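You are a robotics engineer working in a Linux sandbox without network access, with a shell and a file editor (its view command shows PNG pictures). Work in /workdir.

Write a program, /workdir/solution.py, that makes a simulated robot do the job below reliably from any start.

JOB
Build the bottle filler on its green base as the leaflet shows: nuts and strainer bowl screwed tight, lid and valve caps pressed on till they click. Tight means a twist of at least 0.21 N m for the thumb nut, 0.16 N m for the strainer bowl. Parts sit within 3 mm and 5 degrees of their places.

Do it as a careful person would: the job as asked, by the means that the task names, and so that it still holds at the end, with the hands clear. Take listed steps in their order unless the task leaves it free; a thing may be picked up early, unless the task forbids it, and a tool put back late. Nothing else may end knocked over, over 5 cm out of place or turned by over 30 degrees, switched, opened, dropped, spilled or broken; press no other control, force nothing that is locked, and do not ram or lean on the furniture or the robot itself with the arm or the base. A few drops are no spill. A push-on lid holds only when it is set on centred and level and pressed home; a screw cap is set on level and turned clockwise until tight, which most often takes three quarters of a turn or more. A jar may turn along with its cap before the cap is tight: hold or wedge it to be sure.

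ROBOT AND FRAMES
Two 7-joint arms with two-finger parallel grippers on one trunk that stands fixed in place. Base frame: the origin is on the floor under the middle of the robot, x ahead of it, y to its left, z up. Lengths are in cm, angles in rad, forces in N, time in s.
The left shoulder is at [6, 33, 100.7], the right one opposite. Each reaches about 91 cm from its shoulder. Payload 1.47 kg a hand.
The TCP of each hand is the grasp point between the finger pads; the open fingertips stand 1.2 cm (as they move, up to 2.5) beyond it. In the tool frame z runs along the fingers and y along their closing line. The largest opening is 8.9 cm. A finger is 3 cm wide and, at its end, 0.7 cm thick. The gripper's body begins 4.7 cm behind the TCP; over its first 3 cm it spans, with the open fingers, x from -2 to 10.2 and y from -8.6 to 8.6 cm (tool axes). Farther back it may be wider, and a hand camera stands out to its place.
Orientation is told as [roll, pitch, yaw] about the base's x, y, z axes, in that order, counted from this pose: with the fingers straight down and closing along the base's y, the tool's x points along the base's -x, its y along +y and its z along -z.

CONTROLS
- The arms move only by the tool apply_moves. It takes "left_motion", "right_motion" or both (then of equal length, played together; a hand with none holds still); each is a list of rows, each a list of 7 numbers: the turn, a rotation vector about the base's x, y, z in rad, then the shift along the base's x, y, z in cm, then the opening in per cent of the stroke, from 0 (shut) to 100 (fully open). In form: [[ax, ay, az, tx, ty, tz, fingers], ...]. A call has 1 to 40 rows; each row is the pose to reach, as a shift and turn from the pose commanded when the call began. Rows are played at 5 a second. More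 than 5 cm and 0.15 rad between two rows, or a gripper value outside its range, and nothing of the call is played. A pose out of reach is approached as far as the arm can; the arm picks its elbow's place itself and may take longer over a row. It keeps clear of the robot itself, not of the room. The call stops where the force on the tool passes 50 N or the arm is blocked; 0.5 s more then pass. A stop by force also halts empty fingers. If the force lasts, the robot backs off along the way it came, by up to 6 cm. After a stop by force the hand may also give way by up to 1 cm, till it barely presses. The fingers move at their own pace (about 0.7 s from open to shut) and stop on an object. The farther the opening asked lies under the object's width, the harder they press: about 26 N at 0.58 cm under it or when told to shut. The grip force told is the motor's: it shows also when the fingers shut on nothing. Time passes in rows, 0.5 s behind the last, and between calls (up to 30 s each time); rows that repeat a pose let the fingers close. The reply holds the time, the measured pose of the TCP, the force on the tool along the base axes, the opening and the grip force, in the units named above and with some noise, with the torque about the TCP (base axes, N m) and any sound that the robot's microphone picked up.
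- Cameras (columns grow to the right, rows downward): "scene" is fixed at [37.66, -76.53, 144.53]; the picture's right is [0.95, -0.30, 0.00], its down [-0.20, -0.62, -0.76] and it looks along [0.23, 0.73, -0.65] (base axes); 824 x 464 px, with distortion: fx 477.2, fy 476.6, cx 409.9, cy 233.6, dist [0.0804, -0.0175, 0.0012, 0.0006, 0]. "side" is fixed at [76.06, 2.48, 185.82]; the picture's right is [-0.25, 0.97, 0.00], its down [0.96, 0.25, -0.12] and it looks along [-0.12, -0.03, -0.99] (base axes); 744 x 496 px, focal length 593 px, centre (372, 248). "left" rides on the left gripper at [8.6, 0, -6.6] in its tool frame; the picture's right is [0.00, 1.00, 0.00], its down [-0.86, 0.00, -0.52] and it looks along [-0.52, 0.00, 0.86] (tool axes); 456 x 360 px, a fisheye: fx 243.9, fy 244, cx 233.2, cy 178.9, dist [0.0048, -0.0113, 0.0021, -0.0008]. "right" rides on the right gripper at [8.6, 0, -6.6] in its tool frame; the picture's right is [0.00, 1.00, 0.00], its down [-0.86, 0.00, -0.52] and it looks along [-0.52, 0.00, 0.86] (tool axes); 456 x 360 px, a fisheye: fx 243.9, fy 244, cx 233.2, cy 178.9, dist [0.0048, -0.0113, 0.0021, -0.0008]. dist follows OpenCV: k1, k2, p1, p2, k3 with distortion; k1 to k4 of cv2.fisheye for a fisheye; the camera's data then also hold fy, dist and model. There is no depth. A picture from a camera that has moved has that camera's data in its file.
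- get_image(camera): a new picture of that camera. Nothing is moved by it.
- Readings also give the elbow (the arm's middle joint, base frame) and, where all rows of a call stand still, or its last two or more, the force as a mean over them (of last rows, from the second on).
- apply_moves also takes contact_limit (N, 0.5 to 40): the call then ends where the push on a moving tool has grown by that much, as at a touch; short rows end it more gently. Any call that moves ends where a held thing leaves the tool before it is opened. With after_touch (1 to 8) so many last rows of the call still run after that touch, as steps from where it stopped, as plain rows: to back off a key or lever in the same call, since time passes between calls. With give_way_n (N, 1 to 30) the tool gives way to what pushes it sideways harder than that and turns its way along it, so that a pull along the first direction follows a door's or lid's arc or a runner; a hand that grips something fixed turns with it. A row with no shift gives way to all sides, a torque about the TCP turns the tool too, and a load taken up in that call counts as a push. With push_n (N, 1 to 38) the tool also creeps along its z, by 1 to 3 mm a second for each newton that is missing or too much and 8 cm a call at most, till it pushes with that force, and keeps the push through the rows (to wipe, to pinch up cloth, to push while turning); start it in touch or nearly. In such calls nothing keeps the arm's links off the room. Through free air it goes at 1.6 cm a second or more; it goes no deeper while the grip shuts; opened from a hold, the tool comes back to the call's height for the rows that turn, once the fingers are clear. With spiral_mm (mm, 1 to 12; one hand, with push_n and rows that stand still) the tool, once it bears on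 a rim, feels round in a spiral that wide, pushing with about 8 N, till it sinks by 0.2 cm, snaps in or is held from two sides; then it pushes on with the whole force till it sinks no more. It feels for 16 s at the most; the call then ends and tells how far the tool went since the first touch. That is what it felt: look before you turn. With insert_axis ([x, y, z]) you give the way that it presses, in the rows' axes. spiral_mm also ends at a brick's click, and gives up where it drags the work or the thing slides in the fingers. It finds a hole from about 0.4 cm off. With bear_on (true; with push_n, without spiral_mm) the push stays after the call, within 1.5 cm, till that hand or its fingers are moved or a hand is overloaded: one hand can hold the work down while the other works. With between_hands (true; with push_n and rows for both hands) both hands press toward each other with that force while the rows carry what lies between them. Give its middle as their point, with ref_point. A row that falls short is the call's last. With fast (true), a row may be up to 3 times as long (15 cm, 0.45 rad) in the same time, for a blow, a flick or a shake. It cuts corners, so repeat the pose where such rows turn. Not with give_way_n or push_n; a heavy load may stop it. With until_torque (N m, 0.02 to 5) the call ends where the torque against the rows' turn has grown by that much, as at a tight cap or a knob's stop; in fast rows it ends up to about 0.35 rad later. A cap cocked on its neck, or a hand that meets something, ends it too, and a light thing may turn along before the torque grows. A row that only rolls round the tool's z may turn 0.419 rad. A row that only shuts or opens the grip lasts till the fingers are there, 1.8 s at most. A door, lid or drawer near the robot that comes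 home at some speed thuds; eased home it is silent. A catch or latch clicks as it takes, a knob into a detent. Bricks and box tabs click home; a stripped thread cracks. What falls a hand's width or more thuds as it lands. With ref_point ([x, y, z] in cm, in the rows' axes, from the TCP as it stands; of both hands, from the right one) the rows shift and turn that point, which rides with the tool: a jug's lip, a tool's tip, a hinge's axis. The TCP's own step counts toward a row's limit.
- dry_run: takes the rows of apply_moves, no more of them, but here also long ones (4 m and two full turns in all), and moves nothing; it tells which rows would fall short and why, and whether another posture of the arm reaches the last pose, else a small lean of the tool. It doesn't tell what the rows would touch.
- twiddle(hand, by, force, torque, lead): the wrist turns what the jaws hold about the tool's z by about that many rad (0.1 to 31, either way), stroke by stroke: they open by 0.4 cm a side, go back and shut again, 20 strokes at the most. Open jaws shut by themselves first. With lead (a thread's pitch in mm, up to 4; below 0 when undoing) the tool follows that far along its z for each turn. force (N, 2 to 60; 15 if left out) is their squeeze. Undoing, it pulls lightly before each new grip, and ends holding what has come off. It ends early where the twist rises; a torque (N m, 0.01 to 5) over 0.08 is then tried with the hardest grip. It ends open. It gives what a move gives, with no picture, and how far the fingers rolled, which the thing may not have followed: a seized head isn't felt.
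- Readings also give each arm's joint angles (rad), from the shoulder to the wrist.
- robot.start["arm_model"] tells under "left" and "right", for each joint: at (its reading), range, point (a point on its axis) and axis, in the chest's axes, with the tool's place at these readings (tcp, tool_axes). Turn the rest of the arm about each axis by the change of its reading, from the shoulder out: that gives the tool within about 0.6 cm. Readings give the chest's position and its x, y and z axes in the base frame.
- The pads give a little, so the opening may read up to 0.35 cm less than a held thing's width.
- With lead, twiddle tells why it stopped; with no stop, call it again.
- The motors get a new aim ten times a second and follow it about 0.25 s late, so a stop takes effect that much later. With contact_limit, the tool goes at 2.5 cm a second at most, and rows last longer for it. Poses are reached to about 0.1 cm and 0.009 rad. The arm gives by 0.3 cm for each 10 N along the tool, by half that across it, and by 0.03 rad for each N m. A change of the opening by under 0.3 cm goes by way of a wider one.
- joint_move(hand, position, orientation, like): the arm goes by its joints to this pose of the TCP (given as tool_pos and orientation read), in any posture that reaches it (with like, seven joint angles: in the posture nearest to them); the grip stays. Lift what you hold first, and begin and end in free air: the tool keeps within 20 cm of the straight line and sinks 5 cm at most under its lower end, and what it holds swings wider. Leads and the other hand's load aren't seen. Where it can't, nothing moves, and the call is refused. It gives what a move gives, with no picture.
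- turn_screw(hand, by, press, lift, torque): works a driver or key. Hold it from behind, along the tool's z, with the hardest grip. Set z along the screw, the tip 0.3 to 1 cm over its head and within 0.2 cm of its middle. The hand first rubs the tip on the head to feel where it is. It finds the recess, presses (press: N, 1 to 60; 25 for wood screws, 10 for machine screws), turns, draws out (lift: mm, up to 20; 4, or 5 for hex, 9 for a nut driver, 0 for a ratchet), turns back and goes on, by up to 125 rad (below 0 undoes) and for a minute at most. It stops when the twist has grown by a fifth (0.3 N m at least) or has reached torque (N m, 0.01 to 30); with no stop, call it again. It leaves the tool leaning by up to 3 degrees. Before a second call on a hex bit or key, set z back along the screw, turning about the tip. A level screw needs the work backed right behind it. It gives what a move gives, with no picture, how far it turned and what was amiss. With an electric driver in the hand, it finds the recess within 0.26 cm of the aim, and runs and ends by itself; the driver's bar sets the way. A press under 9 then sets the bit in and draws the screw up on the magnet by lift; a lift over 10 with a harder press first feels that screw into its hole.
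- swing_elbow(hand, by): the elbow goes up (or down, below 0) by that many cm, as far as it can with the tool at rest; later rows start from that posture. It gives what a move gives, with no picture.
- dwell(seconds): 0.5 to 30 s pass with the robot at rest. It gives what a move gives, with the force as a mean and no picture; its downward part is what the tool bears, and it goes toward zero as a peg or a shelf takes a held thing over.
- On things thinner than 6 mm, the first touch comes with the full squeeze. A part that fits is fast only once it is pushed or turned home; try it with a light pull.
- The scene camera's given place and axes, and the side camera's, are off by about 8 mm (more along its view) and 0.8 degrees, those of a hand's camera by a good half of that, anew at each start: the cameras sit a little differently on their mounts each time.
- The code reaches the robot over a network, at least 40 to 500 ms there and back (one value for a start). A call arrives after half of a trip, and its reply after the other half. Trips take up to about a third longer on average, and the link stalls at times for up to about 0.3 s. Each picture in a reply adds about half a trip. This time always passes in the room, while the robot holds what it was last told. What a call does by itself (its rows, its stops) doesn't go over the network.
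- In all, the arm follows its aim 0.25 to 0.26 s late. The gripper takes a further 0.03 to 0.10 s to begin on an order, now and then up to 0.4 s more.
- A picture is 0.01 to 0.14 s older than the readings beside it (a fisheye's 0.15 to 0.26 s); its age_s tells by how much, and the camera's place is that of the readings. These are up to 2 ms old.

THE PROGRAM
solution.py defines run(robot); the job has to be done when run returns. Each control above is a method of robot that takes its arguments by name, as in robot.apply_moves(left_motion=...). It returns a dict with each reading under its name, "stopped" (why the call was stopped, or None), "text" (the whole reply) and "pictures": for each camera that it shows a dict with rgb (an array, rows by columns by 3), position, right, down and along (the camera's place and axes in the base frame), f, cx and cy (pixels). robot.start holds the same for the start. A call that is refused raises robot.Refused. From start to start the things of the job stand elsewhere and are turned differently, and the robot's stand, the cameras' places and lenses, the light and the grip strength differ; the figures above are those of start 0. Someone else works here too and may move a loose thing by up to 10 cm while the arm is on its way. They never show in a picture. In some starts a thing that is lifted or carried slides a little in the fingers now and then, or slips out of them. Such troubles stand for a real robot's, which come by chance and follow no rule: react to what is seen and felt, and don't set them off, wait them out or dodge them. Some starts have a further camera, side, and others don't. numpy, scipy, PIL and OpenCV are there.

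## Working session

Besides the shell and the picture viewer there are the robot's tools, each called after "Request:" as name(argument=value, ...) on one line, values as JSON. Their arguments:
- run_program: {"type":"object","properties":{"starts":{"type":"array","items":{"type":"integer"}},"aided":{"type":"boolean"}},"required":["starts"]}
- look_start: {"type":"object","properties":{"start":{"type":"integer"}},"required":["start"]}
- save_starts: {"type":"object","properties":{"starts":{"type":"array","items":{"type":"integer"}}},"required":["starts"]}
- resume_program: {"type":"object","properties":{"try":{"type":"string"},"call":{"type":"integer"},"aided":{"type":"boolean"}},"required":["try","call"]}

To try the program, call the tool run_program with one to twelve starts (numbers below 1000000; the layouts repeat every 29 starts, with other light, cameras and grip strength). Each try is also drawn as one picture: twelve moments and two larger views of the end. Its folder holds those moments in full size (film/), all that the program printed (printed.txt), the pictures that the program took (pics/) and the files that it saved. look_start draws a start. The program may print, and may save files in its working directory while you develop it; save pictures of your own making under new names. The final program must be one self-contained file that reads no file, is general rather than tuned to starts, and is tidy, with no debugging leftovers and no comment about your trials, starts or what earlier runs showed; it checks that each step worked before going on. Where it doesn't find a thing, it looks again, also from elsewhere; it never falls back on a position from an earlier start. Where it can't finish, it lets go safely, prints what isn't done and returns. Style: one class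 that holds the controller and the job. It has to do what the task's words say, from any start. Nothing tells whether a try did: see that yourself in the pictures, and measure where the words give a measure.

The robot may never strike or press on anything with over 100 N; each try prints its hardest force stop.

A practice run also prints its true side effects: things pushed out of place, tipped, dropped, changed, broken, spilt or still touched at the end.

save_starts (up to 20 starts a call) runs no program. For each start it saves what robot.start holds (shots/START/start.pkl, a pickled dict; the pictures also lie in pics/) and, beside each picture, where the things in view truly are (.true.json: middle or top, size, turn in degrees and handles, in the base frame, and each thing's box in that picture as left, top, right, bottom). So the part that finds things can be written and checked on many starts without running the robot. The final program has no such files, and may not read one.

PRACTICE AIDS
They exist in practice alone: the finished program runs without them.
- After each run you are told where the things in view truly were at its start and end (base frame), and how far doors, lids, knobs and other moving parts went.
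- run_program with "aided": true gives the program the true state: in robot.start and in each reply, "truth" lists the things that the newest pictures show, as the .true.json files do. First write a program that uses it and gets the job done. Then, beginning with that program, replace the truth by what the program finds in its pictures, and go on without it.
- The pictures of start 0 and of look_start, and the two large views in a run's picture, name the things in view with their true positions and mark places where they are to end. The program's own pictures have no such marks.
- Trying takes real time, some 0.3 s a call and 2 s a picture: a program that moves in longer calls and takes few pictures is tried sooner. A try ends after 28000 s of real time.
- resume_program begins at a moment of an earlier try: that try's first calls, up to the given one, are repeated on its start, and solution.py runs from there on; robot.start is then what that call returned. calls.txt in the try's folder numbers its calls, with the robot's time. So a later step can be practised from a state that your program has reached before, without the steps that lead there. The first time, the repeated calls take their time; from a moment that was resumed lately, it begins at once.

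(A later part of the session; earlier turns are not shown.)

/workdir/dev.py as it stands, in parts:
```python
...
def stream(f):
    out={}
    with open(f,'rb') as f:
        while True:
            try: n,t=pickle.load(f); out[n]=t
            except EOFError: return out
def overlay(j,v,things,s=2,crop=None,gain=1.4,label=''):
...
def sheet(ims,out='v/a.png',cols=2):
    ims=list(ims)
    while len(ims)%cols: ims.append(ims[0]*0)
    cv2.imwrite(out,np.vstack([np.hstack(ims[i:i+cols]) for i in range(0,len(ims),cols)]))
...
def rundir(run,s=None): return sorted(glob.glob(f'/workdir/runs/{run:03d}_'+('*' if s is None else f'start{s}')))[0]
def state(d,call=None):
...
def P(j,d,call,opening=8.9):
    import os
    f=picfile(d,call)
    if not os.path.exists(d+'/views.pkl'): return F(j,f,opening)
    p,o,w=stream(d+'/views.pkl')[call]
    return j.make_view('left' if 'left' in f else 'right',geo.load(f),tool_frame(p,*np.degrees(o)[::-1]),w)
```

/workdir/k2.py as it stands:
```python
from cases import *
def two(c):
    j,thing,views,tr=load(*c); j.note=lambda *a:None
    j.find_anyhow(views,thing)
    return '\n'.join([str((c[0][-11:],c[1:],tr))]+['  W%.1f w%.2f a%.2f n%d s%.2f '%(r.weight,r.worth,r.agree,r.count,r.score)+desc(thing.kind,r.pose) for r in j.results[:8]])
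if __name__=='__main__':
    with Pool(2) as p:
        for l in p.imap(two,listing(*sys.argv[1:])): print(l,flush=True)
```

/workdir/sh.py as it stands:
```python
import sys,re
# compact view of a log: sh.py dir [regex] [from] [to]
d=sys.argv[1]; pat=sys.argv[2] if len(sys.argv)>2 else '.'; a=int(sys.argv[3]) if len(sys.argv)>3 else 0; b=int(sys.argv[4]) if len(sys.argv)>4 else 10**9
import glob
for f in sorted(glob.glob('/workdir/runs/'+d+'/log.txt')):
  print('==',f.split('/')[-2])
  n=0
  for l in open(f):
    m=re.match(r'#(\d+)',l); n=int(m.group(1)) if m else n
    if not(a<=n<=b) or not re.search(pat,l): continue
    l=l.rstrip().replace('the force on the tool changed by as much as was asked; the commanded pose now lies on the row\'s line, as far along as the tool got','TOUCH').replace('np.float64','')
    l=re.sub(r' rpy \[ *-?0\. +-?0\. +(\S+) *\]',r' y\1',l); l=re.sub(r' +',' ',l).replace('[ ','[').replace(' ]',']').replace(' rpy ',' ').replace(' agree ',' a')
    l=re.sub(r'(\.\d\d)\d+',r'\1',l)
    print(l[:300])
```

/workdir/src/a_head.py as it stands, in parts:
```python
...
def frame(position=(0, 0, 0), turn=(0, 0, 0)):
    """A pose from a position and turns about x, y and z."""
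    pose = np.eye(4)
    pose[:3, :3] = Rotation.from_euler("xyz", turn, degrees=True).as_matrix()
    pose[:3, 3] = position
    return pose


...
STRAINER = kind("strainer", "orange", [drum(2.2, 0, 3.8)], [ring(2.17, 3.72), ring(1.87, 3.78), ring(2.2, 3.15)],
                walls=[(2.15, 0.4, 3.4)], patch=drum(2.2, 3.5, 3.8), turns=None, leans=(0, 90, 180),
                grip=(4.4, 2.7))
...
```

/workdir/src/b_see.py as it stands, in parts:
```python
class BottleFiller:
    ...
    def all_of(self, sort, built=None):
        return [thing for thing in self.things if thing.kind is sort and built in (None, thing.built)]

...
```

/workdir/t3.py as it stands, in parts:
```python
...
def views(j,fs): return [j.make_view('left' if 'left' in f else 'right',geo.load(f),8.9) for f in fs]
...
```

Request:
run_program(starts=[67,68,69,70,71,72,73,74,75,76,77,78], aided=true)

```text
start 67: the program ran to its end; ended at 1710 s after 725 calls; force stops 0; side effects: none; picture: runs/034_start67/film.png
truly, at the start (base frame, cm): drip pan middle [58.0, 26.5, 74.9], turned -96.0 degrees; bottle nest middle [67.6, 36.0, 75.4], turned -92.0 degrees; sample bottle middle [82.6, 27.3, 78.1], turned -79.0 degrees; sample bottle middle [68.4, 23.3, 78.1], turned -99.0 degrees; sample bottle middle [75.5, 25.3, 78.1], turned -99.0 degrees; filler column middle [73.0, -22.5, 83.1], turned -90.0 degrees; filler column middle [73.0, -27.7, 83.1], turned -90.0 degrees; manifold middle [54.0, 0.8, 75.9], turned -88.0 degrees; filling spout middle [73.0, -32.7, 79.3], turned -90.0 degrees; filling spout middle [73.0, -37.5, 79.3], turned -90.0 degrees; filling spout middle [73.0, -42.3, 79.3], turned -90.0 degrees; strainer middle [55.8, -31.8, 75.9], turned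 -78.0 degrees; thumb nut middle [78.8, 16.2, 74.8], turned -124.0 degrees; thumb nut middle [85.3, 0.2, 74.8], turned -103.0 degrees; valve cap middle [62.3, -20.1, 75.0], turned -88.0 degrees; valve cap middle [64.9, -26.7, 75.0], turned -68.0 degrees
truly, at the end (base frame, cm): drip pan middle [69.4, -2.5, 75.9], turned -90.0 degrees; bottle nest middle [69.4, -2.4, 76.8], turned -90.0 degrees; sample bottle middle [69.4, 3.2, 79.9], turned -139.0 degrees; sample bottle middle [69.4, -2.4, 79.9], turned -138.0 degrees; sample bottle middle [69.4, -7.9, 79.9], turned -119.0 degrees; filler column middle [69.5, -12.5, 83.5], turned -92.0 degrees; filler column middle [69.5, 14.5, 83.5], turned 179.0 degrees; manifold middle [69.6, 1.0, 89.9], turned -90.0 degrees; filling spout middle [69.5, 2.9, 88.9], turned -91.0 degrees; filling spout middle [69.5, -2.6, 88.9], turned -101.0 degrees; filling spout middle [69.6, -8.0, 88.9], turned -78.0 degrees; strainer middle [69.6, 8.8, 94.4], turned -97.0 degrees; thumb nut middle [69.5, -12.5, 91.4], turned -139.0 degrees; thumb nut middle [69.5, 14.5, 91.4], turned -173.0 degrees; valve cap middle [69.5, 2.9, 93.0], turned -88.0 degrees; valve cap middle [69.5, -2.6, 93.0], turned -48.0 degrees
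The strainer bowl slipped out of the fingers.
The valve cap slipped out of the fingers.
Done: the bottle filler is built.
cpu 97.716121097 sim 1709.3 calls 725

start 68: the program ran to its end; ended at 1677 s after 668 calls; force stops 0; side effects: none; picture: runs/034_start68/film.png
truly, at the start (base frame, cm): drip pan middle [54.9, 32.7, 74.9], turned -84.0 degrees; bottle nest middle [66.0, 33.9, 75.4], turned -101.0 degrees; sample bottle middle [73.0, 42.7, 78.1], turned -95.0 degrees; sample bottle middle [73.3, 34.4, 78.1], turned -98.0 degrees; sample bottle middle [73.4, 24.2, 78.1], turned -96.0 degrees; filler column middle [73.0, -22.5, 83.1], turned -90.0 degrees; filler column middle [73.0, -27.7, 83.1], turned -90.0 degrees; manifold middle [58.9, -2.8, 75.9], turned -77.0 degrees; filling spout middle [73.0, -32.7, 79.3], turned -90.0 degrees; filling spout middle [73.0, -37.5, 79.3], turned -90.0 degrees; filling spout middle [73.0, -42.3, 79.3], turned -90.0 degrees; strainer middle [58.9, -32.5, 75.9], turned -85.0 degrees; thumb nut middle [83.0, 13.0, 74.8], turned -94.0 degrees; thumb nut middle [80.7, -1.1, 74.8], turned -103.0 degrees; valve cap middle [65.7, -21.8, 75.0], turned -111.0 degrees; valve cap middle [66.7, -31.1, 75.0], turned -101.0 degrees
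truly, at the end (base frame, cm): drip pan middle [69.5, -2.5, 75.9], turned -90.0 degrees; bottle nest middle [69.6, -2.5, 76.8], turned 90.0 degrees; sample bottle middle [69.6, -8.1, 79.9], turned -125.0 degrees; sample bottle middle [69.6, -2.6, 79.9], turned -138.0 degrees; sample bottle middle [69.6, 3.0, 79.9], turned -125.0 degrees; filler column middle [69.5, -12.5, 83.5], turned -92.0 degrees; filler column middle [69.5, 14.5, 83.5], turned 179.0 degrees; manifold middle [69.5, 1.0, 89.9], turned -90.0 degrees; filling spout middle [69.6, 3.0, 88.9], turned -90.0 degrees; filling spout middle [69.5, -2.5, 88.9], turned -100.0 degrees; filling spout middle [69.5, -8.0, 88.9], turned -80.0 degrees; strainer middle [69.5, 8.8, 94.4], turned -105.0 degrees; thumb nut middle [69.5, -12.5, 91.4], turned -106.0 degrees; thumb nut middle [69.5, 14.5, 91.4], turned -155.0 degrees; valve cap middle [69.5, -2.5, 93.0], turned -81.0 degrees; valve cap middle [69.5, -8.0, 93.0], turned -31.0 degrees
Done: the bottle filler is built.
cpu 75.065788302 sim 1677.2 calls 668

start 69: the program ran to its end; ended at 1487 s after 706 calls; force stops 0; side effects: none; picture: runs/034_start69/film.png
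truly, at the start (base frame, cm): drip pan middle [56.9, 32.1, 74.9], turned -84.0 degrees; bottle nest middle [66.3, 29.1, 75.4], turned -101.0 degrees; sample bottle middle [78.9, 40.1, 78.1], turned -123.0 degrees; sample bottle middle [76.0, 34.1, 78.1], turned -98.0 degrees; sample bottle middle [76.0, 28.6, 78.1], turned -127.0 degrees; filler column middle [73.0, -22.5, 83.1], turned -90.0 degrees; filler column middle [73.0, -27.7, 83.1], turned -90.0 degrees; manifold middle [57.3, 3.4, 75.9], turned -90.0 degrees; filling spout middle [73.0, -32.7, 79.3], turned -90.0 degrees; filling spout middle [73.0, -37.5, 79.3], turned -90.0 degrees; filling spout middle [73.0, -42.3, 79.3], turned -90.0 degrees; strainer middle [58.2, -31.2, 75.9], turned -107.0 degrees; thumb nut middle [78.4, 12.1, 74.8], turned -85.0 degrees; thumb nut middle [83.0, 1.5, 74.8], turned -88.0 degrees; valve cap middle [64.3, -19.1, 75.0], turned -94.0 degrees; valve cap middle [67.0, -27.5, 75.0], turned -67.0 degrees
truly, at the end (base frame, cm): drip pan middle [69.6, -2.4, 75.9], turned 90.0 degrees; bottle nest middle [69.5, -2.4, 76.8], turned 90.0 degrees; sample bottle middle [69.5, -8.0, 79.9], turned 167.0 degrees; sample bottle middle [69.5, 3.1, 79.9], turned -128.0 degrees; sample bottle middle [69.5, -2.5, 79.9], turned -126.0 degrees; filler column middle [69.5, -12.5, 83.5], turned -92.0 degrees; filler column middle [69.5, 14.5, 83.5], turned 178.0 degrees; manifold middle [69.6, 1.1, 89.9], turned -90.0 degrees; filling spout middle [69.6, 3.1, 88.9], turned -90.0 degrees; filling spout middle [69.6, -2.4, 88.9], turned -100.0 degrees; filling spout middle [69.6, -7.9, 88.9], turned -91.0 degrees; strainer middle [69.5, 8.8, 94.4], turned -116.0 degrees; thumb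 nut middle [69.5, -12.5, 91.4], turned -103.0 degrees; thumb nut middle [69.5, 14.5, 91.4], turned -148.0 degrees; valve cap middle [69.6, -7.9, 93.0], turned -106.0 degrees; valve cap middle [69.6, -2.4, 93.0], turned -16.0 degrees
Done: the bottle filler is built.
cpu 75.105137303 sim 1486.7 calls 706

start 70: the program ran to its end; ended at 1381 s after 641 calls; force stops 0; side effects: none; picture: runs/034_start70/film.png
truly, at the start (base frame, cm): drip pan middle [55.9, 35.9, 74.9], turned -81.0 degrees; bottle nest middle [66.3, 35.2, 75.4], turned -94.0 degrees; sample bottle middle [79.5, 33.6, 78.1], turned -120.0 degrees; sample bottle middle [66.8, 24.2, 78.1], turned -102.0 degrees; sample bottle middle [76.6, 24.0, 78.1], turned -108.0 degrees; filler column middle [73.0, -22.5, 83.1], turned -90.0 degrees; filler column middle [73.0, -27.7, 83.1], turned -90.0 degrees; manifold middle [57.2, 4.9, 75.9], turned -95.0 degrees; filling spout middle [73.0, -32.7, 79.3], turned -90.0 degrees; filling spout middle [73.0, -37.5, 79.3], turned -90.0 degrees; filling spout middle [73.0, -42.3, 79.3], turned -90.0 degrees; strainer middle [57.7, -26.7, 75.9], turned -55.0 degrees; thumb nut middle [87.3, 7.3, 74.8], turned -116.0 degrees; thumb nut middle [78.8, 4.6, 74.8], turned -80.0 degrees; valve cap middle [66.1, -23.2, 75.0], turned -91.0 degrees; valve cap middle [65.7, -31.2, 75.0], turned -102.0 degrees
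truly, at the end (base frame, cm): drip pan middle [69.6, -2.5, 75.9], turned -90.0 degrees; bottle nest middle [69.6, -2.5, 76.8], turned -90.0 degrees; sample bottle middle [69.5, -8.0, 79.9], turned -151.0 degrees; sample bottle middle [69.5, -2.6, 79.9], turned -142.0 degrees; sample bottle middle [69.6, 3.0, 79.9], turned -159.0 degrees; filler column middle [69.5, -12.5, 83.5], turned -92.0 degrees; filler column middle [69.5, 14.5, 83.5], turned 178.0 degrees; manifold middle [69.6, 1.0, 89.9], turned -90.0 degrees; filling spout middle [69.5, 3.0, 88.9], turned -88.0 degrees; filling spout middle [69.5, -2.5, 88.9], turned -101.0 degrees; filling spout middle [69.5, -8.0, 88.9], turned -80.0 degrees; strainer middle [69.6, 8.8, 94.4], turned -85.0 degrees; thumb nut middle [69.5, -12.5, 91.4], turned -82.0 degrees; thumb nut middle [69.5, 14.5, 91.4], turned -112.0 degrees; valve cap middle [69.5, -2.5, 93.0], turned -61.0 degrees; valve cap middle [69.5, -8.0, 93.0], turned -42.0 degrees
Done: the bottle filler is built.
cpu 66.119011141 sim 1380.5 calls 641

start 71: the program ran to its end; ended at 1435 s after 640 calls; force stops 0; side effects: none; picture: runs/034_start71/film.png
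truly, at the start (base frame, cm): drip pan middle [55.5, 30.4, 74.9], turned -90.0 degrees; bottle nest middle [65.4, 31.8, 75.4], turned -99.0 degrees; sample bottle middle [78.5, 41.4, 78.1], turned -79.0 degrees; sample bottle middle [81.1, 24.1, 78.1], turned -113.0 degrees; sample bottle middle [73.7, 26.4, 78.1], turned -102.0 degrees; filler column middle [73.0, -22.5, 83.1], turned -90.0 degrees; filler column middle [73.0, -27.7, 83.1], turned -90.0 degrees; manifold middle [58.2, 0.7, 75.9], turned -93.0 degrees; filling spout middle [73.0, -32.7, 79.3], turned -90.0 degrees; filling spout middle [73.0, -37.5, 79.3], turned -90.0 degrees; filling spout middle [73.0, -42.3, 79.3], turned -90.0 degrees; strainer middle [58.8, -33.2, 75.9], turned -99.0 degrees; thumb nut middle [78.6, 10.9, 74.8], turned -64.0 degrees; thumb nut middle [83.1, -2.7, 74.8], turned -58.0 degrees; valve cap middle [65.7, -25.7, 75.0], turned -73.0 degrees; valve cap middle [65.0, -32.0, 75.0], turned -103.0 degrees
truly, at the end (base frame, cm): drip pan middle [69.5, -2.5, 75.9], turned -90.0 degrees; bottle nest middle [69.5, -2.6, 76.8], turned -90.0 degrees; sample bottle middle [69.6, -8.1, 79.9], turned -110.0 degrees; sample bottle middle [69.5, 3.0, 79.9], turned -173.0 degrees; sample bottle middle [69.6, -2.6, 79.9], turned -142.0 degrees; filler column middle [69.5, -12.5, 83.5], turned -92.0 degrees; filler column middle [69.5, 14.5, 83.5], turned 178.0 degrees; manifold middle [69.6, 1.0, 89.9], turned -90.0 degrees; filling spout middle [69.5, 3.0, 88.9], turned -90.0 degrees; filling spout middle [69.5, -2.5, 88.9], turned -100.0 degrees; filling spout middle [69.5, -8.0, 88.9], turned -40.0 degrees; strainer middle [69.5, 8.8, 94.4], turned -118.0 degrees; thumb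 nut middle [69.5, -12.5, 91.4], turned -82.0 degrees; thumb nut middle [69.5, 14.5, 91.4], turned -106.0 degrees; valve cap middle [69.5, -2.5, 93.0], turned -43.0 degrees; valve cap middle [69.5, -8.0, 93.0], turned -62.0 degrees
Done: the bottle filler is built.
cpu 65.968055556 sim 1435.0 calls 640

start 72: the program ran to its end; ended at 1509 s after 698 calls; force stops 0; side effects: none; picture: runs/034_start72/film.png
truly, at the start (base frame, cm): drip pan middle [56.1, 35.2, 74.9], turned -87.0 degrees; bottle nest middle [65.6, 35.0, 75.4], turned -89.0 degrees; sample bottle middle [74.9, 38.5, 78.1], turned -101.0 degrees; sample bottle middle [66.2, 23.7, 78.1], turned -103.0 degrees; sample bottle middle [77.5, 25.3, 78.1], turned -95.0 degrees; filler column middle [73.0, -22.5, 83.1], turned -90.0 degrees; filler column middle [73.0, -27.7, 83.1], turned -90.0 degrees; manifold middle [58.1, 4.0, 75.9], turned -97.0 degrees; filling spout middle [73.0, -32.7, 79.3], turned -90.0 degrees; filling spout middle [73.0, -37.5, 79.3], turned -90.0 degrees; filling spout middle [73.0, -42.3, 79.3], turned -90.0 degrees; strainer middle [53.9, -31.3, 75.9], turned -87.0 degrees; thumb nut middle [82.8, -1.5, 74.8], turned -107.0 degrees; thumb nut middle [80.4, 9.4, 74.8], turned -88.0 degrees; valve cap middle [57.4, -16.0, 75.0], turned -89.0 degrees; valve cap middle [62.3, -27.2, 75.0], turned -84.0 degrees
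truly, at the end (base frame, cm): drip pan middle [69.6, -2.5, 75.9], turned -90.0 degrees; bottle nest middle [69.5, -2.5, 76.8], turned -90.0 degrees; sample bottle middle [69.5, -8.0, 79.9], turned -131.0 degrees; sample bottle middle [69.6, 2.9, 79.9], turned -134.0 degrees; sample bottle middle [69.5, -2.6, 79.9], turned -135.0 degrees; filler column middle [69.5, -12.5, 83.5], turned -92.0 degrees; filler column middle [69.5, 14.5, 83.5], turned 179.0 degrees; manifold middle [69.5, 1.0, 89.9], turned -90.0 degrees; filling spout middle [69.5, 3.0, 88.9], turned -90.0 degrees; filling spout middle [69.5, -2.5, 88.9], turned -100.0 degrees; filling spout middle [69.5, -8.1, 88.9], turned -80.0 degrees; strainer middle [69.5, 8.7, 94.4], turned -116.0 degrees; thumb nut middle [69.5, 14.5, 91.4], turned -149.0 degrees; thumb nut middle [69.5, -12.5, 91.4], turned -77.0 degrees; valve cap middle [69.5, 3.0, 93.0], turned -137.0 degrees; valve cap middle [69.5, -2.5, 93.0], turned -54.0 degrees
The drip pan slipped out of the fingers.
Done: the bottle filler is built.
cpu 81.636451822 sim 1508.5 calls 698

start 73: the program ran to its end; ended at 1330 s after 605 calls; force stops 0; side effects: none; picture: runs/034_start73/film.png
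truly, at the start (base frame, cm): drip pan middle [57.2, 23.8, 74.9], turned -74.0 degrees; bottle nest middle [67.1, 31.7, 75.4], turned -88.0 degrees; sample bottle middle [78.6, 41.1, 78.1], turned -83.0 degrees; sample bottle middle [78.6, 27.7, 78.1], turned -126.0 degrees; sample bottle middle [76.3, 22.4, 78.1], turned -84.0 degrees; filler column middle [73.0, -22.5, 83.1], turned -90.0 degrees; filler column middle [73.0, -27.7, 83.1], turned -90.0 degrees; manifold middle [56.9, -1.9, 75.9], turned -82.0 degrees; filling spout middle [73.0, -32.7, 79.3], turned -90.0 degrees; filling spout middle [73.0, -37.5, 79.3], turned -90.0 degrees; filling spout middle [73.0, -42.3, 79.3], turned -90.0 degrees; strainer middle [56.8, -32.5, 75.9], turned -75.0 degrees; thumb nut middle [79.0, 16.3, 74.8], turned -74.0 degrees; thumb nut middle [80.1, -3.0, 74.8], turned -91.0 degrees; valve cap middle [64.2, -23.4, 75.0], turned -117.0 degrees; valve cap middle [62.9, -28.7, 75.0], turned -83.0 degrees
truly, at the end (base frame, cm): drip pan middle [69.6, -2.6, 75.9], turned -90.0 degrees; bottle nest middle [69.6, -2.6, 76.8], turned -90.0 degrees; sample bottle middle [69.5, -8.1, 79.9], turned -113.0 degrees; sample bottle middle [69.6, 2.9, 79.9], turned -175.0 degrees; sample bottle middle [69.6, -2.5, 79.9], turned -173.0 degrees; filler column middle [69.5, -12.5, 83.5], turned -92.0 degrees; filler column middle [69.5, 14.5, 83.5], turned 178.0 degrees; manifold middle [69.6, 1.0, 89.9], turned -90.0 degrees; filling spout middle [73.0, -32.7, 79.3], turned -90.0 degrees; filling spout middle [73.0, -37.5, 79.3], turned -90.0 degrees; filling spout middle [73.0, -42.3, 79.3], turned -90.0 degrees; strainer middle [53.6, -2.2, 75.9], turned 23.0 degrees;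 thumb nut middle [69.5, -12.5, 91.4], turned -91.0 degrees; thumb nut middle [69.5, 14.5, 91.4], turned -125.0 degrees; valve cap middle [64.2, -23.4, 75.0], turned -117.0 degrees; valve cap middle [62.9, -28.7, 75.0], turned -83.0 degrees
The strainer slipped out of the fingers.
Not done (can't fit the strainer): strainer, lid, spout, spout, spout, valve cap, valve cap, valve cap, last look
cpu 71.181537727 sim 1330.2 calls 605

start 74: the program ran to its end; ended at 2020 s after 833 calls; force stops 0; side effects: none; picture: runs/034_start74/film.png
truly, at the start (base frame, cm): drip pan middle [56.0, 33.6, 74.9], turned -89.0 degrees; bottle nest middle [65.1, 33.5, 75.4], turned -86.0 degrees; sample bottle middle [78.1, 39.9, 78.1], turned -74.0 degrees; sample bottle middle [81.0, 22.0, 78.1], turned -59.0 degrees; sample bottle middle [72.1, 24.5, 78.1], turned -118.0 degrees; filler column middle [73.0, -22.5, 83.1], turned -90.0 degrees; filler column middle [73.0, -27.7, 83.1], turned -90.0 degrees; manifold middle [56.6, 3.7, 75.9], turned -98.0 degrees; filling spout middle [73.0, -32.7, 79.3], turned -90.0 degrees; filling spout middle [73.0, -37.5, 79.3], turned -90.0 degrees; filling spout middle [73.0, -42.3, 79.3], turned -90.0 degrees; strainer middle [55.7, -28.1, 75.9], turned -90.0 degrees; thumb nut middle [86.5, 8.7, 74.8], turned -71.0 degrees; thumb nut middle [82.2, -0.9, 74.8], turned -61.0 degrees; valve cap middle [67.6, -22.3, 75.0], turned -82.0 degrees; valve cap middle [61.9, -31.9, 75.0], turned -71.0 degrees
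truly, at the end (base frame, cm): drip pan middle [69.6, -2.5, 75.9], turned -90.0 degrees; bottle nest middle [69.6, -2.5, 76.8], turned -90.0 degrees; sample bottle middle [69.5, -8.1, 79.9], turned -97.0 degrees; sample bottle middle [69.6, 3.0, 79.9], turned -120.0 degrees; sample bottle middle [69.6, -2.6, 79.9], turned -159.0 degrees; filler column middle [69.5, -12.5, 83.5], turned -91.0 degrees; filler column middle [69.5, 14.5, 83.5], turned 179.0 degrees; manifold middle [69.5, 1.0, 89.9], turned -90.0 degrees; filling spout middle [69.5, 3.0, 88.9], turned -90.0 degrees; filling spout middle [69.5, -2.6, 88.9], turned -101.0 degrees; filling spout middle [69.6, -8.1, 88.9], turned -50.0 degrees; strainer middle [69.4, 8.9, 94.4], turned -118.0 degrees; thumb nut middle [69.5, 14.5, 91.4], turned -138.0 degrees; thumb nut middle [69.5, -12.5, 91.4], turned -89.0 degrees; valve cap middle [69.6, -8.1, 93.0], turned -9.0 degrees; valve cap middle [69.5, 3.0, 93.0], turned -41.0 degrees
The manifold slipped out of the fingers.
The strainer bowl slipped out of the fingers.
The valve cap slipped out of the fingers.
Done: the bottle filler is built.
cpu 117.101135502 sim 2019.8 calls 833

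start 75: the program ran to its end; ended at 1499 s after 643 calls; force stops 0; side effects: none; picture: runs/034_start75/film.png
truly, at the start (base frame, cm): drip pan middle [54.8, 31.3, 74.9], turned -89.0 degrees; bottle nest middle [65.4, 34.6, 75.4], turned -92.0 degrees; sample bottle middle [74.0, 36.8, 78.1], turned -111.0 degrees; sample bottle middle [81.5, 21.3, 78.1], turned -69.0 degrees; sample bottle middle [74.2, 23.8, 78.1], turned -69.0 degrees; filler column middle [73.0, -22.5, 83.1], turned -90.0 degrees; filler column middle [73.0, -27.7, 83.1], turned -90.0 degrees; manifold middle [55.4, 5.8, 75.9], turned -85.0 degrees; filling spout middle [73.0, -32.7, 79.3], turned -90.0 degrees; filling spout middle [73.0, -37.5, 79.3], turned -90.0 degrees; filling spout middle [73.0, -42.3, 79.3], turned -90.0 degrees; strainer middle [54.3, -31.8, 75.9], turned -99.0 degrees; thumb nut middle [81.1, 14.3, 74.8], turned -73.0 degrees; thumb nut middle [80.5, -0.4, 74.8], turned -90.0 degrees; valve cap middle [65.4, -22.4, 75.0], turned -83.0 degrees; valve cap middle [60.8, -32.8, 75.0], turned -110.0 degrees
truly, at the end (base frame, cm): drip pan middle [69.5, -2.5, 75.9], turned -90.0 degrees; bottle nest middle [69.5, -2.5, 76.8], turned 90.0 degrees; sample bottle middle [69.5, -8.1, 79.9], turned -141.0 degrees; sample bottle middle [69.6, 3.0, 79.9], turned -119.0 degrees; sample bottle middle [69.5, -2.6, 79.9], turned -109.0 degrees; filler column middle [69.5, -12.5, 83.5], turned -92.0 degrees; filler column middle [69.5, 14.5, 83.5], turned 178.0 degrees; manifold middle [69.5, 1.1, 89.9], turned -90.0 degrees; filling spout middle [69.5, 3.0, 88.9], turned -90.0 degrees; filling spout middle [69.5, -2.5, 88.9], turned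 -101.0 degrees; filling spout middle [69.5, -8.0, 88.9], turned -52.0 degrees; strainer middle [69.5, 9.0, 94.4], turned -117.0 degrees; thumb nut middle [69.5, -12.5, 91.4], turned -72.0 degrees; thumb nut middle [69.5, 14.5, 91.4], turned -139.0 degrees; valve cap middle [69.5, -2.5, 93.0], turned -53.0 degrees; valve cap middle [69.5, 3.0, 93.0], turned -111.0 degrees
Done: the bottle filler is built.
cpu 66.691929523 sim 1499.0 calls 643

start 76: the program ran to its end; ended at 1635 s after 664 calls; force stops 0; side effects: none; picture: runs/034_start76/film.png
truly, at the start (base frame, cm): drip pan middle [57.8, 33.9, 74.9], turned -100.0 degrees; bottle nest middle [66.7, 30.3, 75.4], turned -96.0 degrees; sample bottle middle [70.9, 42.6, 78.1], turned -75.0 degrees; sample bottle middle [79.8, 30.0, 78.1], turned -97.0 degrees; sample bottle middle [74.2, 22.0, 78.1], turned -105.0 degrees; filler column middle [73.0, -22.5, 83.1], turned -90.0 degrees; filler column middle [73.0, -27.7, 83.1], turned -90.0 degrees; manifold middle [58.7, 4.8, 75.9], turned -83.0 degrees; filling spout middle [73.0, -32.7, 79.3], turned -90.0 degrees; filling spout middle [73.0, -37.5, 79.3], turned -90.0 degrees; filling spout middle [73.0, -42.3, 79.3], turned -90.0 degrees; strainer middle [56.8, -30.1, 75.9], turned -81.0 degrees; thumb nut middle [80.1, 10.8, 74.8], turned -104.0 degrees; thumb nut middle [81.1, 4.4, 74.8], turned -88.0 degrees; valve cap middle [63.5, -23.1, 75.0], turned -76.0 degrees; valve cap middle [65.4, -31.5, 75.0], turned -115.0 degrees
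truly, at the end (base frame, cm): drip pan middle [69.5, -2.5, 75.9], turned -90.0 degrees; bottle nest middle [69.6, -2.5, 76.8], turned -90.0 degrees; sample bottle middle [69.6, -8.1, 79.9], turned -105.0 degrees; sample bottle middle [69.5, 3.0, 79.9], turned -156.0 degrees; sample bottle middle [69.6, -2.5, 79.9], turned -144.0 degrees; filler column middle [69.5, -12.5, 83.5], turned -92.0 degrees; filler column middle [69.5, 14.5, 83.5], turned 178.0 degrees; manifold middle [69.5, 1.0, 89.9], turned -90.0 degrees; filling spout middle [69.5, 3.0, 88.9], turned -89.0 degrees; filling spout middle [69.5, -2.5, 88.9], turned -99.0 degrees; filling spout middle [69.5, -8.0, 88.9], turned -49.0 degrees; strainer middle [69.5, 8.8, 94.4], turned -100.0 degrees; thumb nut middle [69.5, -12.5, 91.4], turned -102.0 degrees; thumb nut middle [69.5, 14.5, 91.4], turned -148.0 degrees; valve cap middle [69.5, -2.5, 93.0], turned -46.0 degrees; valve cap middle [69.5, 3.0, 93.0], turned -75.0 degrees
The spout slipped out of the fingers.
Done: the bottle filler is built.
cpu 66.125829091 sim 1634.5 calls 664

start 77: the program ran to its end; ended at 1501 s after 659 calls; force stops 0; side effects: none; picture: runs/034_start77/film.png
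truly, at the start (base frame, cm): drip pan middle [56.1, 35.9, 74.9], turned -95.0 degrees; bottle nest middle [65.7, 31.7, 75.4], turned -87.0 degrees; sample bottle middle [79.7, 30.0, 78.1], turned -70.0 degrees; sample bottle middle [72.6, 30.7, 78.1], turned -97.0 degrees; sample bottle middle [73.3, 25.4, 78.1], turned -82.0 degrees; filler column middle [73.0, -22.5, 83.1], turned -90.0 degrees; filler column middle [73.0, -27.7, 83.1], turned -90.0 degrees; manifold middle [55.8, 4.3, 75.9], turned -89.0 degrees; filling spout middle [73.0, -32.7, 79.3], turned -90.0 degrees; filling spout middle [73.0, -37.5, 79.3], turned -90.0 degrees; filling spout middle [73.0, -42.3, 79.3], turned -90.0 degrees; strainer middle [56.7, -29.9, 75.9], turned -87.0 degrees; thumb nut middle [77.0, 18.2, 74.8], turned -80.0 degrees; thumb nut middle [80.9, 10.5, 74.8], turned -84.0 degrees; valve cap middle [66.1, -22.0, 75.0], turned -115.0 degrees; valve cap middle [63.4, -28.8, 75.0], turned -87.0 degrees
truly, at the end (base frame, cm): drip pan middle [69.4, -2.6, 75.9], turned -90.0 degrees; bottle nest middle [69.5, -2.5, 76.8], turned -90.0 degrees; sample bottle middle [69.4, -8.1, 79.9], turned -99.0 degrees; sample bottle middle [69.5, 3.0, 79.9], turned -128.0 degrees; sample bottle middle [69.5, -2.5, 79.9], turned -82.0 degrees; filler column middle [69.5, -12.5, 83.5], turned -92.0 degrees; filler column middle [69.5, 14.5, 83.5], turned 179.0 degrees; manifold middle [69.6, 1.1, 89.9], turned -90.0 degrees; filling spout middle [69.6, 3.0, 88.9], turned -90.0 degrees; filling spout middle [69.5, -2.5, 88.9], turned -100.0 degrees; filling spout middle [69.5, -8.0, 88.9], turned -50.0 degrees; strainer middle [69.6, 8.8, 94.4], turned -107.0 degrees; thumb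 nut middle [69.5, -12.5, 91.4], turned -98.0 degrees; thumb nut middle [69.5, 14.5, 91.4], turned -135.0 degrees; valve cap middle [69.5, -2.5, 93.0], turned -85.0 degrees; valve cap middle [69.6, 3.0, 93.0], turned -58.0 degrees
Done: the bottle filler is built.
cpu 68.694345909 sim 1500.9 calls 659

start 78: the program ran to its end; ended at 1377 s after 652 calls; force stops 0; side effects: none; picture: runs/034_start78/film.png
truly, at the start (base frame, cm): drip pan middle [58.3, 31.0, 74.9], turned -91.0 degrees; bottle nest middle [66.8, 29.8, 75.4], turned -81.0 degrees; sample bottle middle [77.9, 36.6, 78.1], turned -110.0 degrees; sample bottle middle [74.2, 29.7, 78.1], turned -83.0 degrees; sample bottle middle [77.0, 22.6, 78.1], turned -112.0 degrees; filler column middle [73.0, -22.5, 83.1], turned -90.0 degrees; filler column middle [73.0, -27.7, 83.1], turned -90.0 degrees; manifold middle [59.3, 5.0, 75.9], turned -83.0 degrees; filling spout middle [73.0, -32.7, 79.3], turned -90.0 degrees; filling spout middle [73.0, -37.5, 79.3], turned -90.0 degrees; filling spout middle [73.0, -42.3, 79.3], turned -90.0 degrees; strainer middle [55.7, -31.3, 75.9], turned -102.0 degrees; thumb nut middle [85.3, 1.8, 74.8], turned -80.0 degrees; thumb nut middle [79.3, 1.2, 74.8], turned -65.0 degrees; valve cap middle [65.2, -25.6, 75.0], turned -86.0 degrees; valve cap middle [64.2, -30.7, 75.0], turned -79.0 degrees
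truly, at the end (base frame, cm): drip pan middle [69.5, -2.4, 75.9], turned -90.0 degrees; bottle nest middle [69.6, -2.4, 76.8], turned -90.0 degrees; sample bottle middle [69.5, -2.4, 79.9], turned -150.0 degrees; sample bottle middle [69.6, -7.8, 79.9], turned -114.0 degrees; sample bottle middle [69.6, 3.1, 79.9], turned -162.0 degrees; filler column middle [69.5, -12.5, 83.5], turned -92.0 degrees; filler column middle [69.5, 14.5, 83.5], turned 178.0 degrees; manifold middle [69.5, 1.1, 89.9], turned -90.0 degrees; filling spout middle [69.5, 3.1, 88.9], turned -90.0 degrees; filling spout middle [69.6, -2.4, 88.9], turned -100.0 degrees; filling spout middle [69.5, -8.0, 88.9], turned -80.0 degrees; strainer middle [69.5, 8.8, 94.4], turned -120.0 degrees; thumb nut middle [69.5, -12.5, 91.4], turned -43.0 degrees; thumb nut middle [69.5, 14.5, 91.4], turned -89.0 degrees; valve cap middle [69.5, -8.0, 93.0], turned -36.0 degrees; valve cap middle [69.6, -2.4, 93.0], turned -69.0 degrees
Done: the bottle filler is built.
cpu 68.054064756 sim 1376.5 calls 652
```

```bash
cd /workdir; python3 sh.py 034_start73 '.' 455 610 | cut -c1-230 | head -70; python3 el2.py 2>&1 | tail -14
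```

```text
== 034_start73
#469 1128s CASE strainer [60.38 8.85 74.01] [0.1 0.1 -10.2] 4
#469 1128s confirm strainer [69.54 8.8 92.51] y-0.2 [[69.54 8.8 92.51] y-0.2 a0.00 n 0] 0.00
#469 1128s anyhow strainer 19 [[53.56 -2.21 74.01] y0. a0.81 n 704] 8.78
#488 1169s CASE strainer [53.56 -2.21 74.01] y0. {T[-0.06 0.01 -0.01] y113 t180} 4
#488 1169s confirm strainer [69.54 8.8 92.51] y-0.2 [[69.54 8.8 92.51] y-0.2 a0.00 n 0] 0.00
#488 1169s anyhow strainer 18 [[53.57 -2.24 74.01] y0. a0.67 n 703] 5.27
#488 1169s found strainer [53.57 -2.24 74.01] y0. {T[-0.07 0.04 -0.01] y113 t180}
#488 1169s plan left strainer [53.57 -2.24 74.01] y0. {T[-0.07 0.04 -0.01] y113 t180} [53.44 -2.29 79.28] ytr [200. 10. 0.] [69.4 8.8 99.13] ytr [179.8 10. 0.] 8.05
#494 1192s confirm strainer [53.57 -2.24 74.01] y0. {T[-0.07 0.04 -0.01] y113 t180} [[53.72 -2.18 74.01] y0. a0.62 n 176] 1.00
#494 1192s pick left strainer [53.72 -2.18 74.01] y0. {T[-0.22 -0.02 -0.01] y113 t180}
#499 1198s gripped 4.44 24.40 strainer [53.72 -2.18 74.01] y0. {T[-0.22 -0.02 -0.01] y113 t180} [[53.79 -2.14 74.01] [0.7 -1.2 -0.] a0.48 n 153]
#501 1201s plan left strainer [53.72 -2.18 74.01] y0. {T[-0.22 -0.02 -0.01] y113 t180} [53.57 -2.15 79.28] ytr [170. 10. 0.] [69.4 8.8 99.13] ytr [179.8 10. 0.] 8.16
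#504 1204s confirm strainer [53.72 -2.18 74.01] y0. {T[-0.22 -0.02 -0.01] y113 t180} [[53.67 -2.27 74.01] y0. a0.61 n 176] 1.00
#504 1204s pick left strainer [53.67 -2.27 74.01] y0. {T[-0.17 0.07 -0.01] y113 t180}
#509 1211s gripped 4.36 27.30 strainer [53.67 -2.27 74.01] y0. {T[-0.17 0.17 -0.01] y113 t180} [[53.86 -2.16 74.07] [-0.1 -1.8 0.1] a0.48 n 147]
#511 1214s plan left strainer [53.67 -2.27 74.01] y0. {T[-0.17 0.17 -0.01] y113 t180} [53.45 -2.27 79.37] ytr [180. 15. 0.] [69.32 8.76 99.22] ytr [189.8 15. 0.] 9.30
#514 1217s confirm strainer [53.67 -2.27 74.01] y0. {T[-0.17 0.17 -0.01] y113 t180} [[53.69 -2.12 74.01] y0. a0.63 n 177] 1.00
#514 1217s pick left strainer [53.69 -2.12 74.01] y0. {T[-0.19 0.02 -0.01] y113 t180}
#519 1223s gripped 4.45 24.00 strainer [53.69 -2.12 74.01] y0. {T[-0.09 0.02 -0.01] y113 t180} [[53.58 -2.11 73.81] [0.2 1. 0.1] a0.44 n 153]
#521 1226s plan left strainer [53.69 -2.12 74.01] y0. {T[-0.09 0.02 -0.01] y113 t180} [53.55 -2.14 79.28] ytr [190. 10. 0.] [69.42 8.87 99.13] ytr [149.8 10. 0.] 8.36
#524 1228s confirm strainer [53.69 -2.12 74.01] y0. {T[-0.09 0.02 -0.01] y113 t180} [[53.74 -2.09 74.01] y0. a0.60 n 176] 1.00
#524 1228s pick left strainer [53.74 -2.09 74.01] y0. {T[-0.14 -0.01 -0.01] y113 t180}
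#529 1234s gripped 4.37 23.40 strainer [53.74 -2.09 74.01] y0. {T[-0.14 -0.01 -0.01] y113 t180} [[53.87 -2.06 74.] [0.5 -1.4 0.1] a0.48 n 150]
#531 1237s plan left strainer [53.74 -2.09 74.01] y0. {T[-0.14 -0.01 -0.01] y113 t180} [53.63 -2. 79.28] ytr [140. 10. 0.] [69.4 8.77 99.13] ytr [189.8 10. 0.] 8.92
#534 1241s confirm strainer [53.74 -2.09 74.01] y0. {T[-0.14 -0.01 -0.01] y113 t180} [[53.74 -2.25 74.01] y0. a0.60 n 176] 1.00
#534 1241s pick left strainer [53.74 -2.25 74.01] y0. {T[-0.14 0.15 -0.01] y113 t180}
#539 1247s gripped 4.44 23.20 strainer [53.74 -2.25 74.01] y0. {T[-0.14 0.15 -0.01] y113 t180} [[53.8 -2.34 74.02] [-0.9 -0.9 -0.1] a0.47 n 153]
#541 1250s plan left strainer [53.74 -2.25 74.01] y0. {T[-0.14 0.15 -0.01] y113 t180} [53.59 -2.25 79.28] ytr [180. 10. 0.] [69.4 8.8 99.13] ytr [179.8 10. 0.] 9.91
#544 1254s confirm strainer [53.74 -2.25 74.01] y0. {T[-0.14 0.15 -0.01] y113 t180} [[53.7 -2.16 74.01] y0. a0.61 n 176] 1.00
#544 1254s pick left strainer [53.7 -2.16 74.01] y0. {T[-0.1 0.06 -0.01] y113 t180}
#549 1260s gripped 4.45 22.60 strainer [53.7 -2.16 74.01] y0. {T[-0.1 0.06 -0.01] y113 t180} [[53.89 -2.17 74.12] [-0.2 -1.5 -0.1] a0.47 n 153]
#551 1263s plan left strainer [53.7 -2.16 74.01] y0. {T[-0.1 0.06 -0.01] y113 t180} [53.56 -1.99 79.37] ytr [130. 15. 0.] [69.33 8.87 99.22] ytr [159.8 15. 0.] 9.35
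#554 1267s confirm strainer [53.7 -2.16 74.01] y0. [[53.64 -2.27 74.01] y0. a0.63 n 177] 1.00
#554 1267s pick left strainer [53.64 -2.27 74.01] y0.
#559 1273s gripped 4.39 24.10 strainer [53.64 -2.27 74.01] y0. {T[-0.04 0.17 -0.01] y113 t180} [[53.51 -2.04 73.73] [1.9 1.6 0.1] a0.51 n 150]
#561 1276s plan left strainer [53.64 -2.27 74.01] y0. {T[-0.04 0.17 -0.01] y113 t180} [53.47 -2.13 79.37] ytr [140. 15. 0.] [69.33 8.87 99.22] ytr [159.8 15. 0.] 8.90
#564 1279s confirm strainer [53.64 -2.27 74.01] y0. {T[-0.04 0.17 -0.01] y113 t180} [[53.66 -2.24 74.01] y0. a0.58 n 177] 1.00
#564 1279s pick left strainer [53.66 -2.24 74.01] y0. {T[-0.06 0.14 -0.01] y113 t180}
#569 1284s gripped 4.44 22.50 strainer [53.66 -2.24 74.01] y0. {T[-0.06 0.14 -0.01] y113 t180} [[53.48 -2.09 73.71] [1.6 1.7 -0.1] a0.48 n 153]
#571 1287s plan left strainer [53.66 -2.24 74.01] y0. {T[-0.06 0.14 -0.01] y113 t180} [53.52 -2.24 79.28] ytr [180. 10. 0.] [69.41 8.85 99.13] ytr [159.8 10. 0.] 8.52
#574 1292s confirm strainer [53.66 -2.24 74.01] y0. [[53.73 -2.16 74.01] y0. a0.62 n 176] 1.00
#574 1292s pick left strainer [53.73 -2.16 74.01] y0.
#579 1297s gripped 4.45 22.40 strainer [53.73 -2.16 74.01] y0. {T[-0.13 -0.04 -0.01] y113 t180} [[53.85 -2.2 74.07] [0.1 -1.4 -0.2] a0.48 n 153]
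#581 1300s plan left strainer [53.73 -2.16 74.01] y0. {T[-0.13 -0.04 -0.01] y113 t180} [53.58 -2.16 79.28] ytr [180. 10. 0.] [69.4 8.75 99.13] ytr [199.8 10. 0.] 10.14
#584 1303s confirm strainer [53.73 -2.16 74.01] y0. {T[-0.13 -0.04 -0.01] y113 t180} [[53.71 -2.2 74.01] y0. a0.60 n 175] 1.00
#584 1303s pick left strainer [53.71 -2.2 74.01] y0. {T[-0.11 -0. -0.01] y113 t180}
#589 1309s gripped 4.44 25.10 strainer [53.71 -2.2 74.01] y0. {T[-0.11 -0. -0.01] y113 t180} [[53.85 -2.22 74.09] [-0.1 -1.4 -0.] a0.45 n 153]
#591 1312s plan left strainer [53.71 -2.2 74.01] y0. {T[-0.11 -0. -0.01] y113 t180} [53.5 -2.27 79.37] ytr [200. 15. 0.] [69.33 8.72 99.22] ytr [199.8 15. 0.] 9.46
#594 1316s confirm strainer [53.71 -2.2 74.01] y0. {T[-0.11 -0. -0.01] y113 t180} [[53.7 -2.17 74.01] y0. a0.66 n 177] 1.00
#594 1316s pick left strainer [53.7 -2.17 74.01] y0. {T[-0.1 -0.03 -0.01] y113 t180}
#599 1321s gripped 4.44 24.40 strainer [53.7 -2.17 74.01] y0. {T[-0.1 -0.03 -0.01] y113 t180} [[53.81 -2.14 74.] [0.6 -1.6 -0.1] a0.47 n 153]
#601 1324s Trace ~~~~^^
 File "solution.py", line 1727, in add
 self.install(sort, new_seat(self.toward_plan(self.built_at(holder, y).pose @ frame((0, offset, z)), y),
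 ~~~~~~~~~~~~^^^^^^^^^^^^^^^^^^^^^^^^^^^^^^^^^^^^^^^^^^^^^^^^^^^^^^^^^^^^^^^^^^^^^^^^^^^^^^^^^^^^^^^^^^^
 depth, **options))
 ^^^^^^^^^^^^^^^^^^
 File "solution.py", line 1658, in install
 raise RuntimeError("can't fit the " + sort.name)
RuntimeError: can't fit the strainer
Not done (can't fit the strainer): strainer, lid, spout, spout, spout, valve cap, valve cap, valve cap, last look
cpu 71.18 sim 1330.2 calls 605
 [47.3  42.95 52.15  0.37  0.03]
 [42.88 42.88 51.    1.36  0.01]
 [54.66 42.81 30.27  0.16  0.02]
 [42.37 42.37 47.31  1.54  0.01]
 [46.6  42.31 45.34  0.5   0.09]
 [42.05 42.05 47.97  1.29  0.  ]]
[[54.66 42.81 30.27  0.16  0.02]
 [54.55 49.34 32.13  0.41  0.04]
 [54.31 38.83 46.06  0.72  0.09]
 [54.24 49.75 32.15  0.7   0.02]
 [53.66 32.   41.52  1.    0.03]
 [53.52 38.98 41.57  0.69  0.06]
 [53.5  43.74 49.79  0.77  0.05]
 [53.34 40.92 35.1   0.72  0.04]]
```

```bash
cd /workdir; export OMP_NUM_THREADS=1 OPENBLAS_NUM_THREADS=1; cat el2.py; cat > /tmp/v2.py <<'EOF'
import sys; sys.path.insert(0,'/workdir')
from cases import *
d=rundir(34,73); j=state(d,488); t=j.all_of(STRAINER)[0]; t.missed=None
t.pose=frame((53.56,-2.21,74.01+3.8),(180,0,0))
V=[v for v in sorted(stream(d+'/views.pkl')) if 450<v<=499]
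ims=[overlay(j,P(j,d,v),[t],s=6 if v<490 else 2,crop=400,gain=1.1,label=str(v)) for v in V[-10:]]
sheet(ims,cols=5)
EOF
python3 /tmp/v2.py; python3 k2.py 034_start73
```

```text
from dev import *
rows=[];sw=[];W=[]
for d in sorted(glob.glob('runs/0[23]*')):
    try: A=stream(d+'/arms.pkl')
    except Exception: continue
    calls={int(l.split()[0]):l.split()[3] for l in open(d+'/calls.txt') if l.split() and l.split()[0].isdigit()}
    last=None; hit=0; top=0
    for n,r in A.items():
        ro,ti,ya=np.degrees(r['left_orientation']); T=tool_frame(r['left_tool_pos'],ya,ti,ro); e=np.array(r['left_elbow']); w=place(T,WRIST)
        if 'leant' in r['text'] and not hit: hit=1; print(d,n,e,w,r['text'][r['text'].index('leant')-20:][:60])
        if not hit: W.append((w[1],e[1],ya%360,ti)); top=max(top,e[1])
        if last is not None:
            if calls.get(n)=='apply_moves' and e[1]>40: rows.append((e[1]-last[1][1],w[1]-last[2][1],np.linalg.norm(w-last[2]),np.linalg.norm(step_to(last[0],T)[:3]),e[1]))
            if calls.get(n)=='swing_elbow': sw.append((last[1][1],e[1],w[1],r['left_joint angles'][5],np.linalg.norm(T[:3,3]-last[0][:3,3])))
        last=T,e,w
    if d>'runs/027': print(d[5:],'%.0f'%top,end='; ')
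R=np.array(rows); W=np.array(W); sw=np.array(sw)
print(); print(W[np.argsort(-W[:,0])[:40:4]])
for a,b,c in((.9,0,4),(.6,.3,3),(.5,.4,2)):
    ex=R[:,0]-a*np.maximum(R[:,1],0)-b*R[:,2]-c*R[:,3]; print(a,b,c,np.sort(ex)[-6:])
print(len(sw)); print(sw[np.argsort(-sw[:,1])[:12]]); print(sw[np.argsort(-sw[:,0])[:8]])
('034_start73', (469, 'strainer', 4), {(53.5, -2.2, 75.9): 180})
  W8.8 w0.88 a0.81 n704 s0.69 [53.6 -2.2 75.9] head 0 lean 0
  W8.6 w0.88 a0.81 n703 s0.69 [53.6 -2.2 75.9] head 0 lean 0
  W7.1 w0.80 a0.80 n706 s0.75 [53.7 -2.2 75.9] head -172 lean 4
  W4.3 w0.79 a0.72 n362 s0.69 [53.7 -2.2 75.9] head -131 lean 180
  W4.2 w0.78 a0.71 n362 s0.69 [53.7 -2.2 75.9] head 131 lean 180
  W4.2 w0.78 a0.78 n336 s0.75 [53.7 -2.2 75.9] head 30 lean 176
  W0.5 w0.57 a0.50 n534 s0.63 [53.5 -2.2 76.2] head -19 lean 90
  W0.4 w0.59 a0.52 n555 s0.47 [53.5 -2.1 76.2] head 161 lean 90
('034_start73', (488, 'strainer', 4), {(53.5, -2.2, 75.9): 180})
  W5.3 w0.74 a0.67 n703 s0.70 [53.6 -2.2 75.9] head 0 lean 0
  W5.2 w0.74 a0.67 n703 s0.70 [53.6 -2.2 75.9] head 0 lean 0
  W4.3 w0.69 a0.69 n704 s0.76 [53.5 -2.3 75.9] head 39 lean 3
  W4.2 w0.69 a0.69 n703 s0.76 [53.5 -2.3 75.9] head 42 lean 3
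  W4.1 w0.78 a0.71 n332 s0.72 [53.6 -2.2 75.9] head -44 lean 180
  W3.9 w0.76 a0.76 n333 s0.76 [53.6 -2.2 75.9] head 103 lean 177
  W3.5 w0.74 a0.74 n320 s0.76 [53.6 -2.2 75.8] head 114 lean 177
  W0.2 w0.55 a0.48 n581 s0.63 [53.6 -2.2 76.2] head 31 lean 90
```

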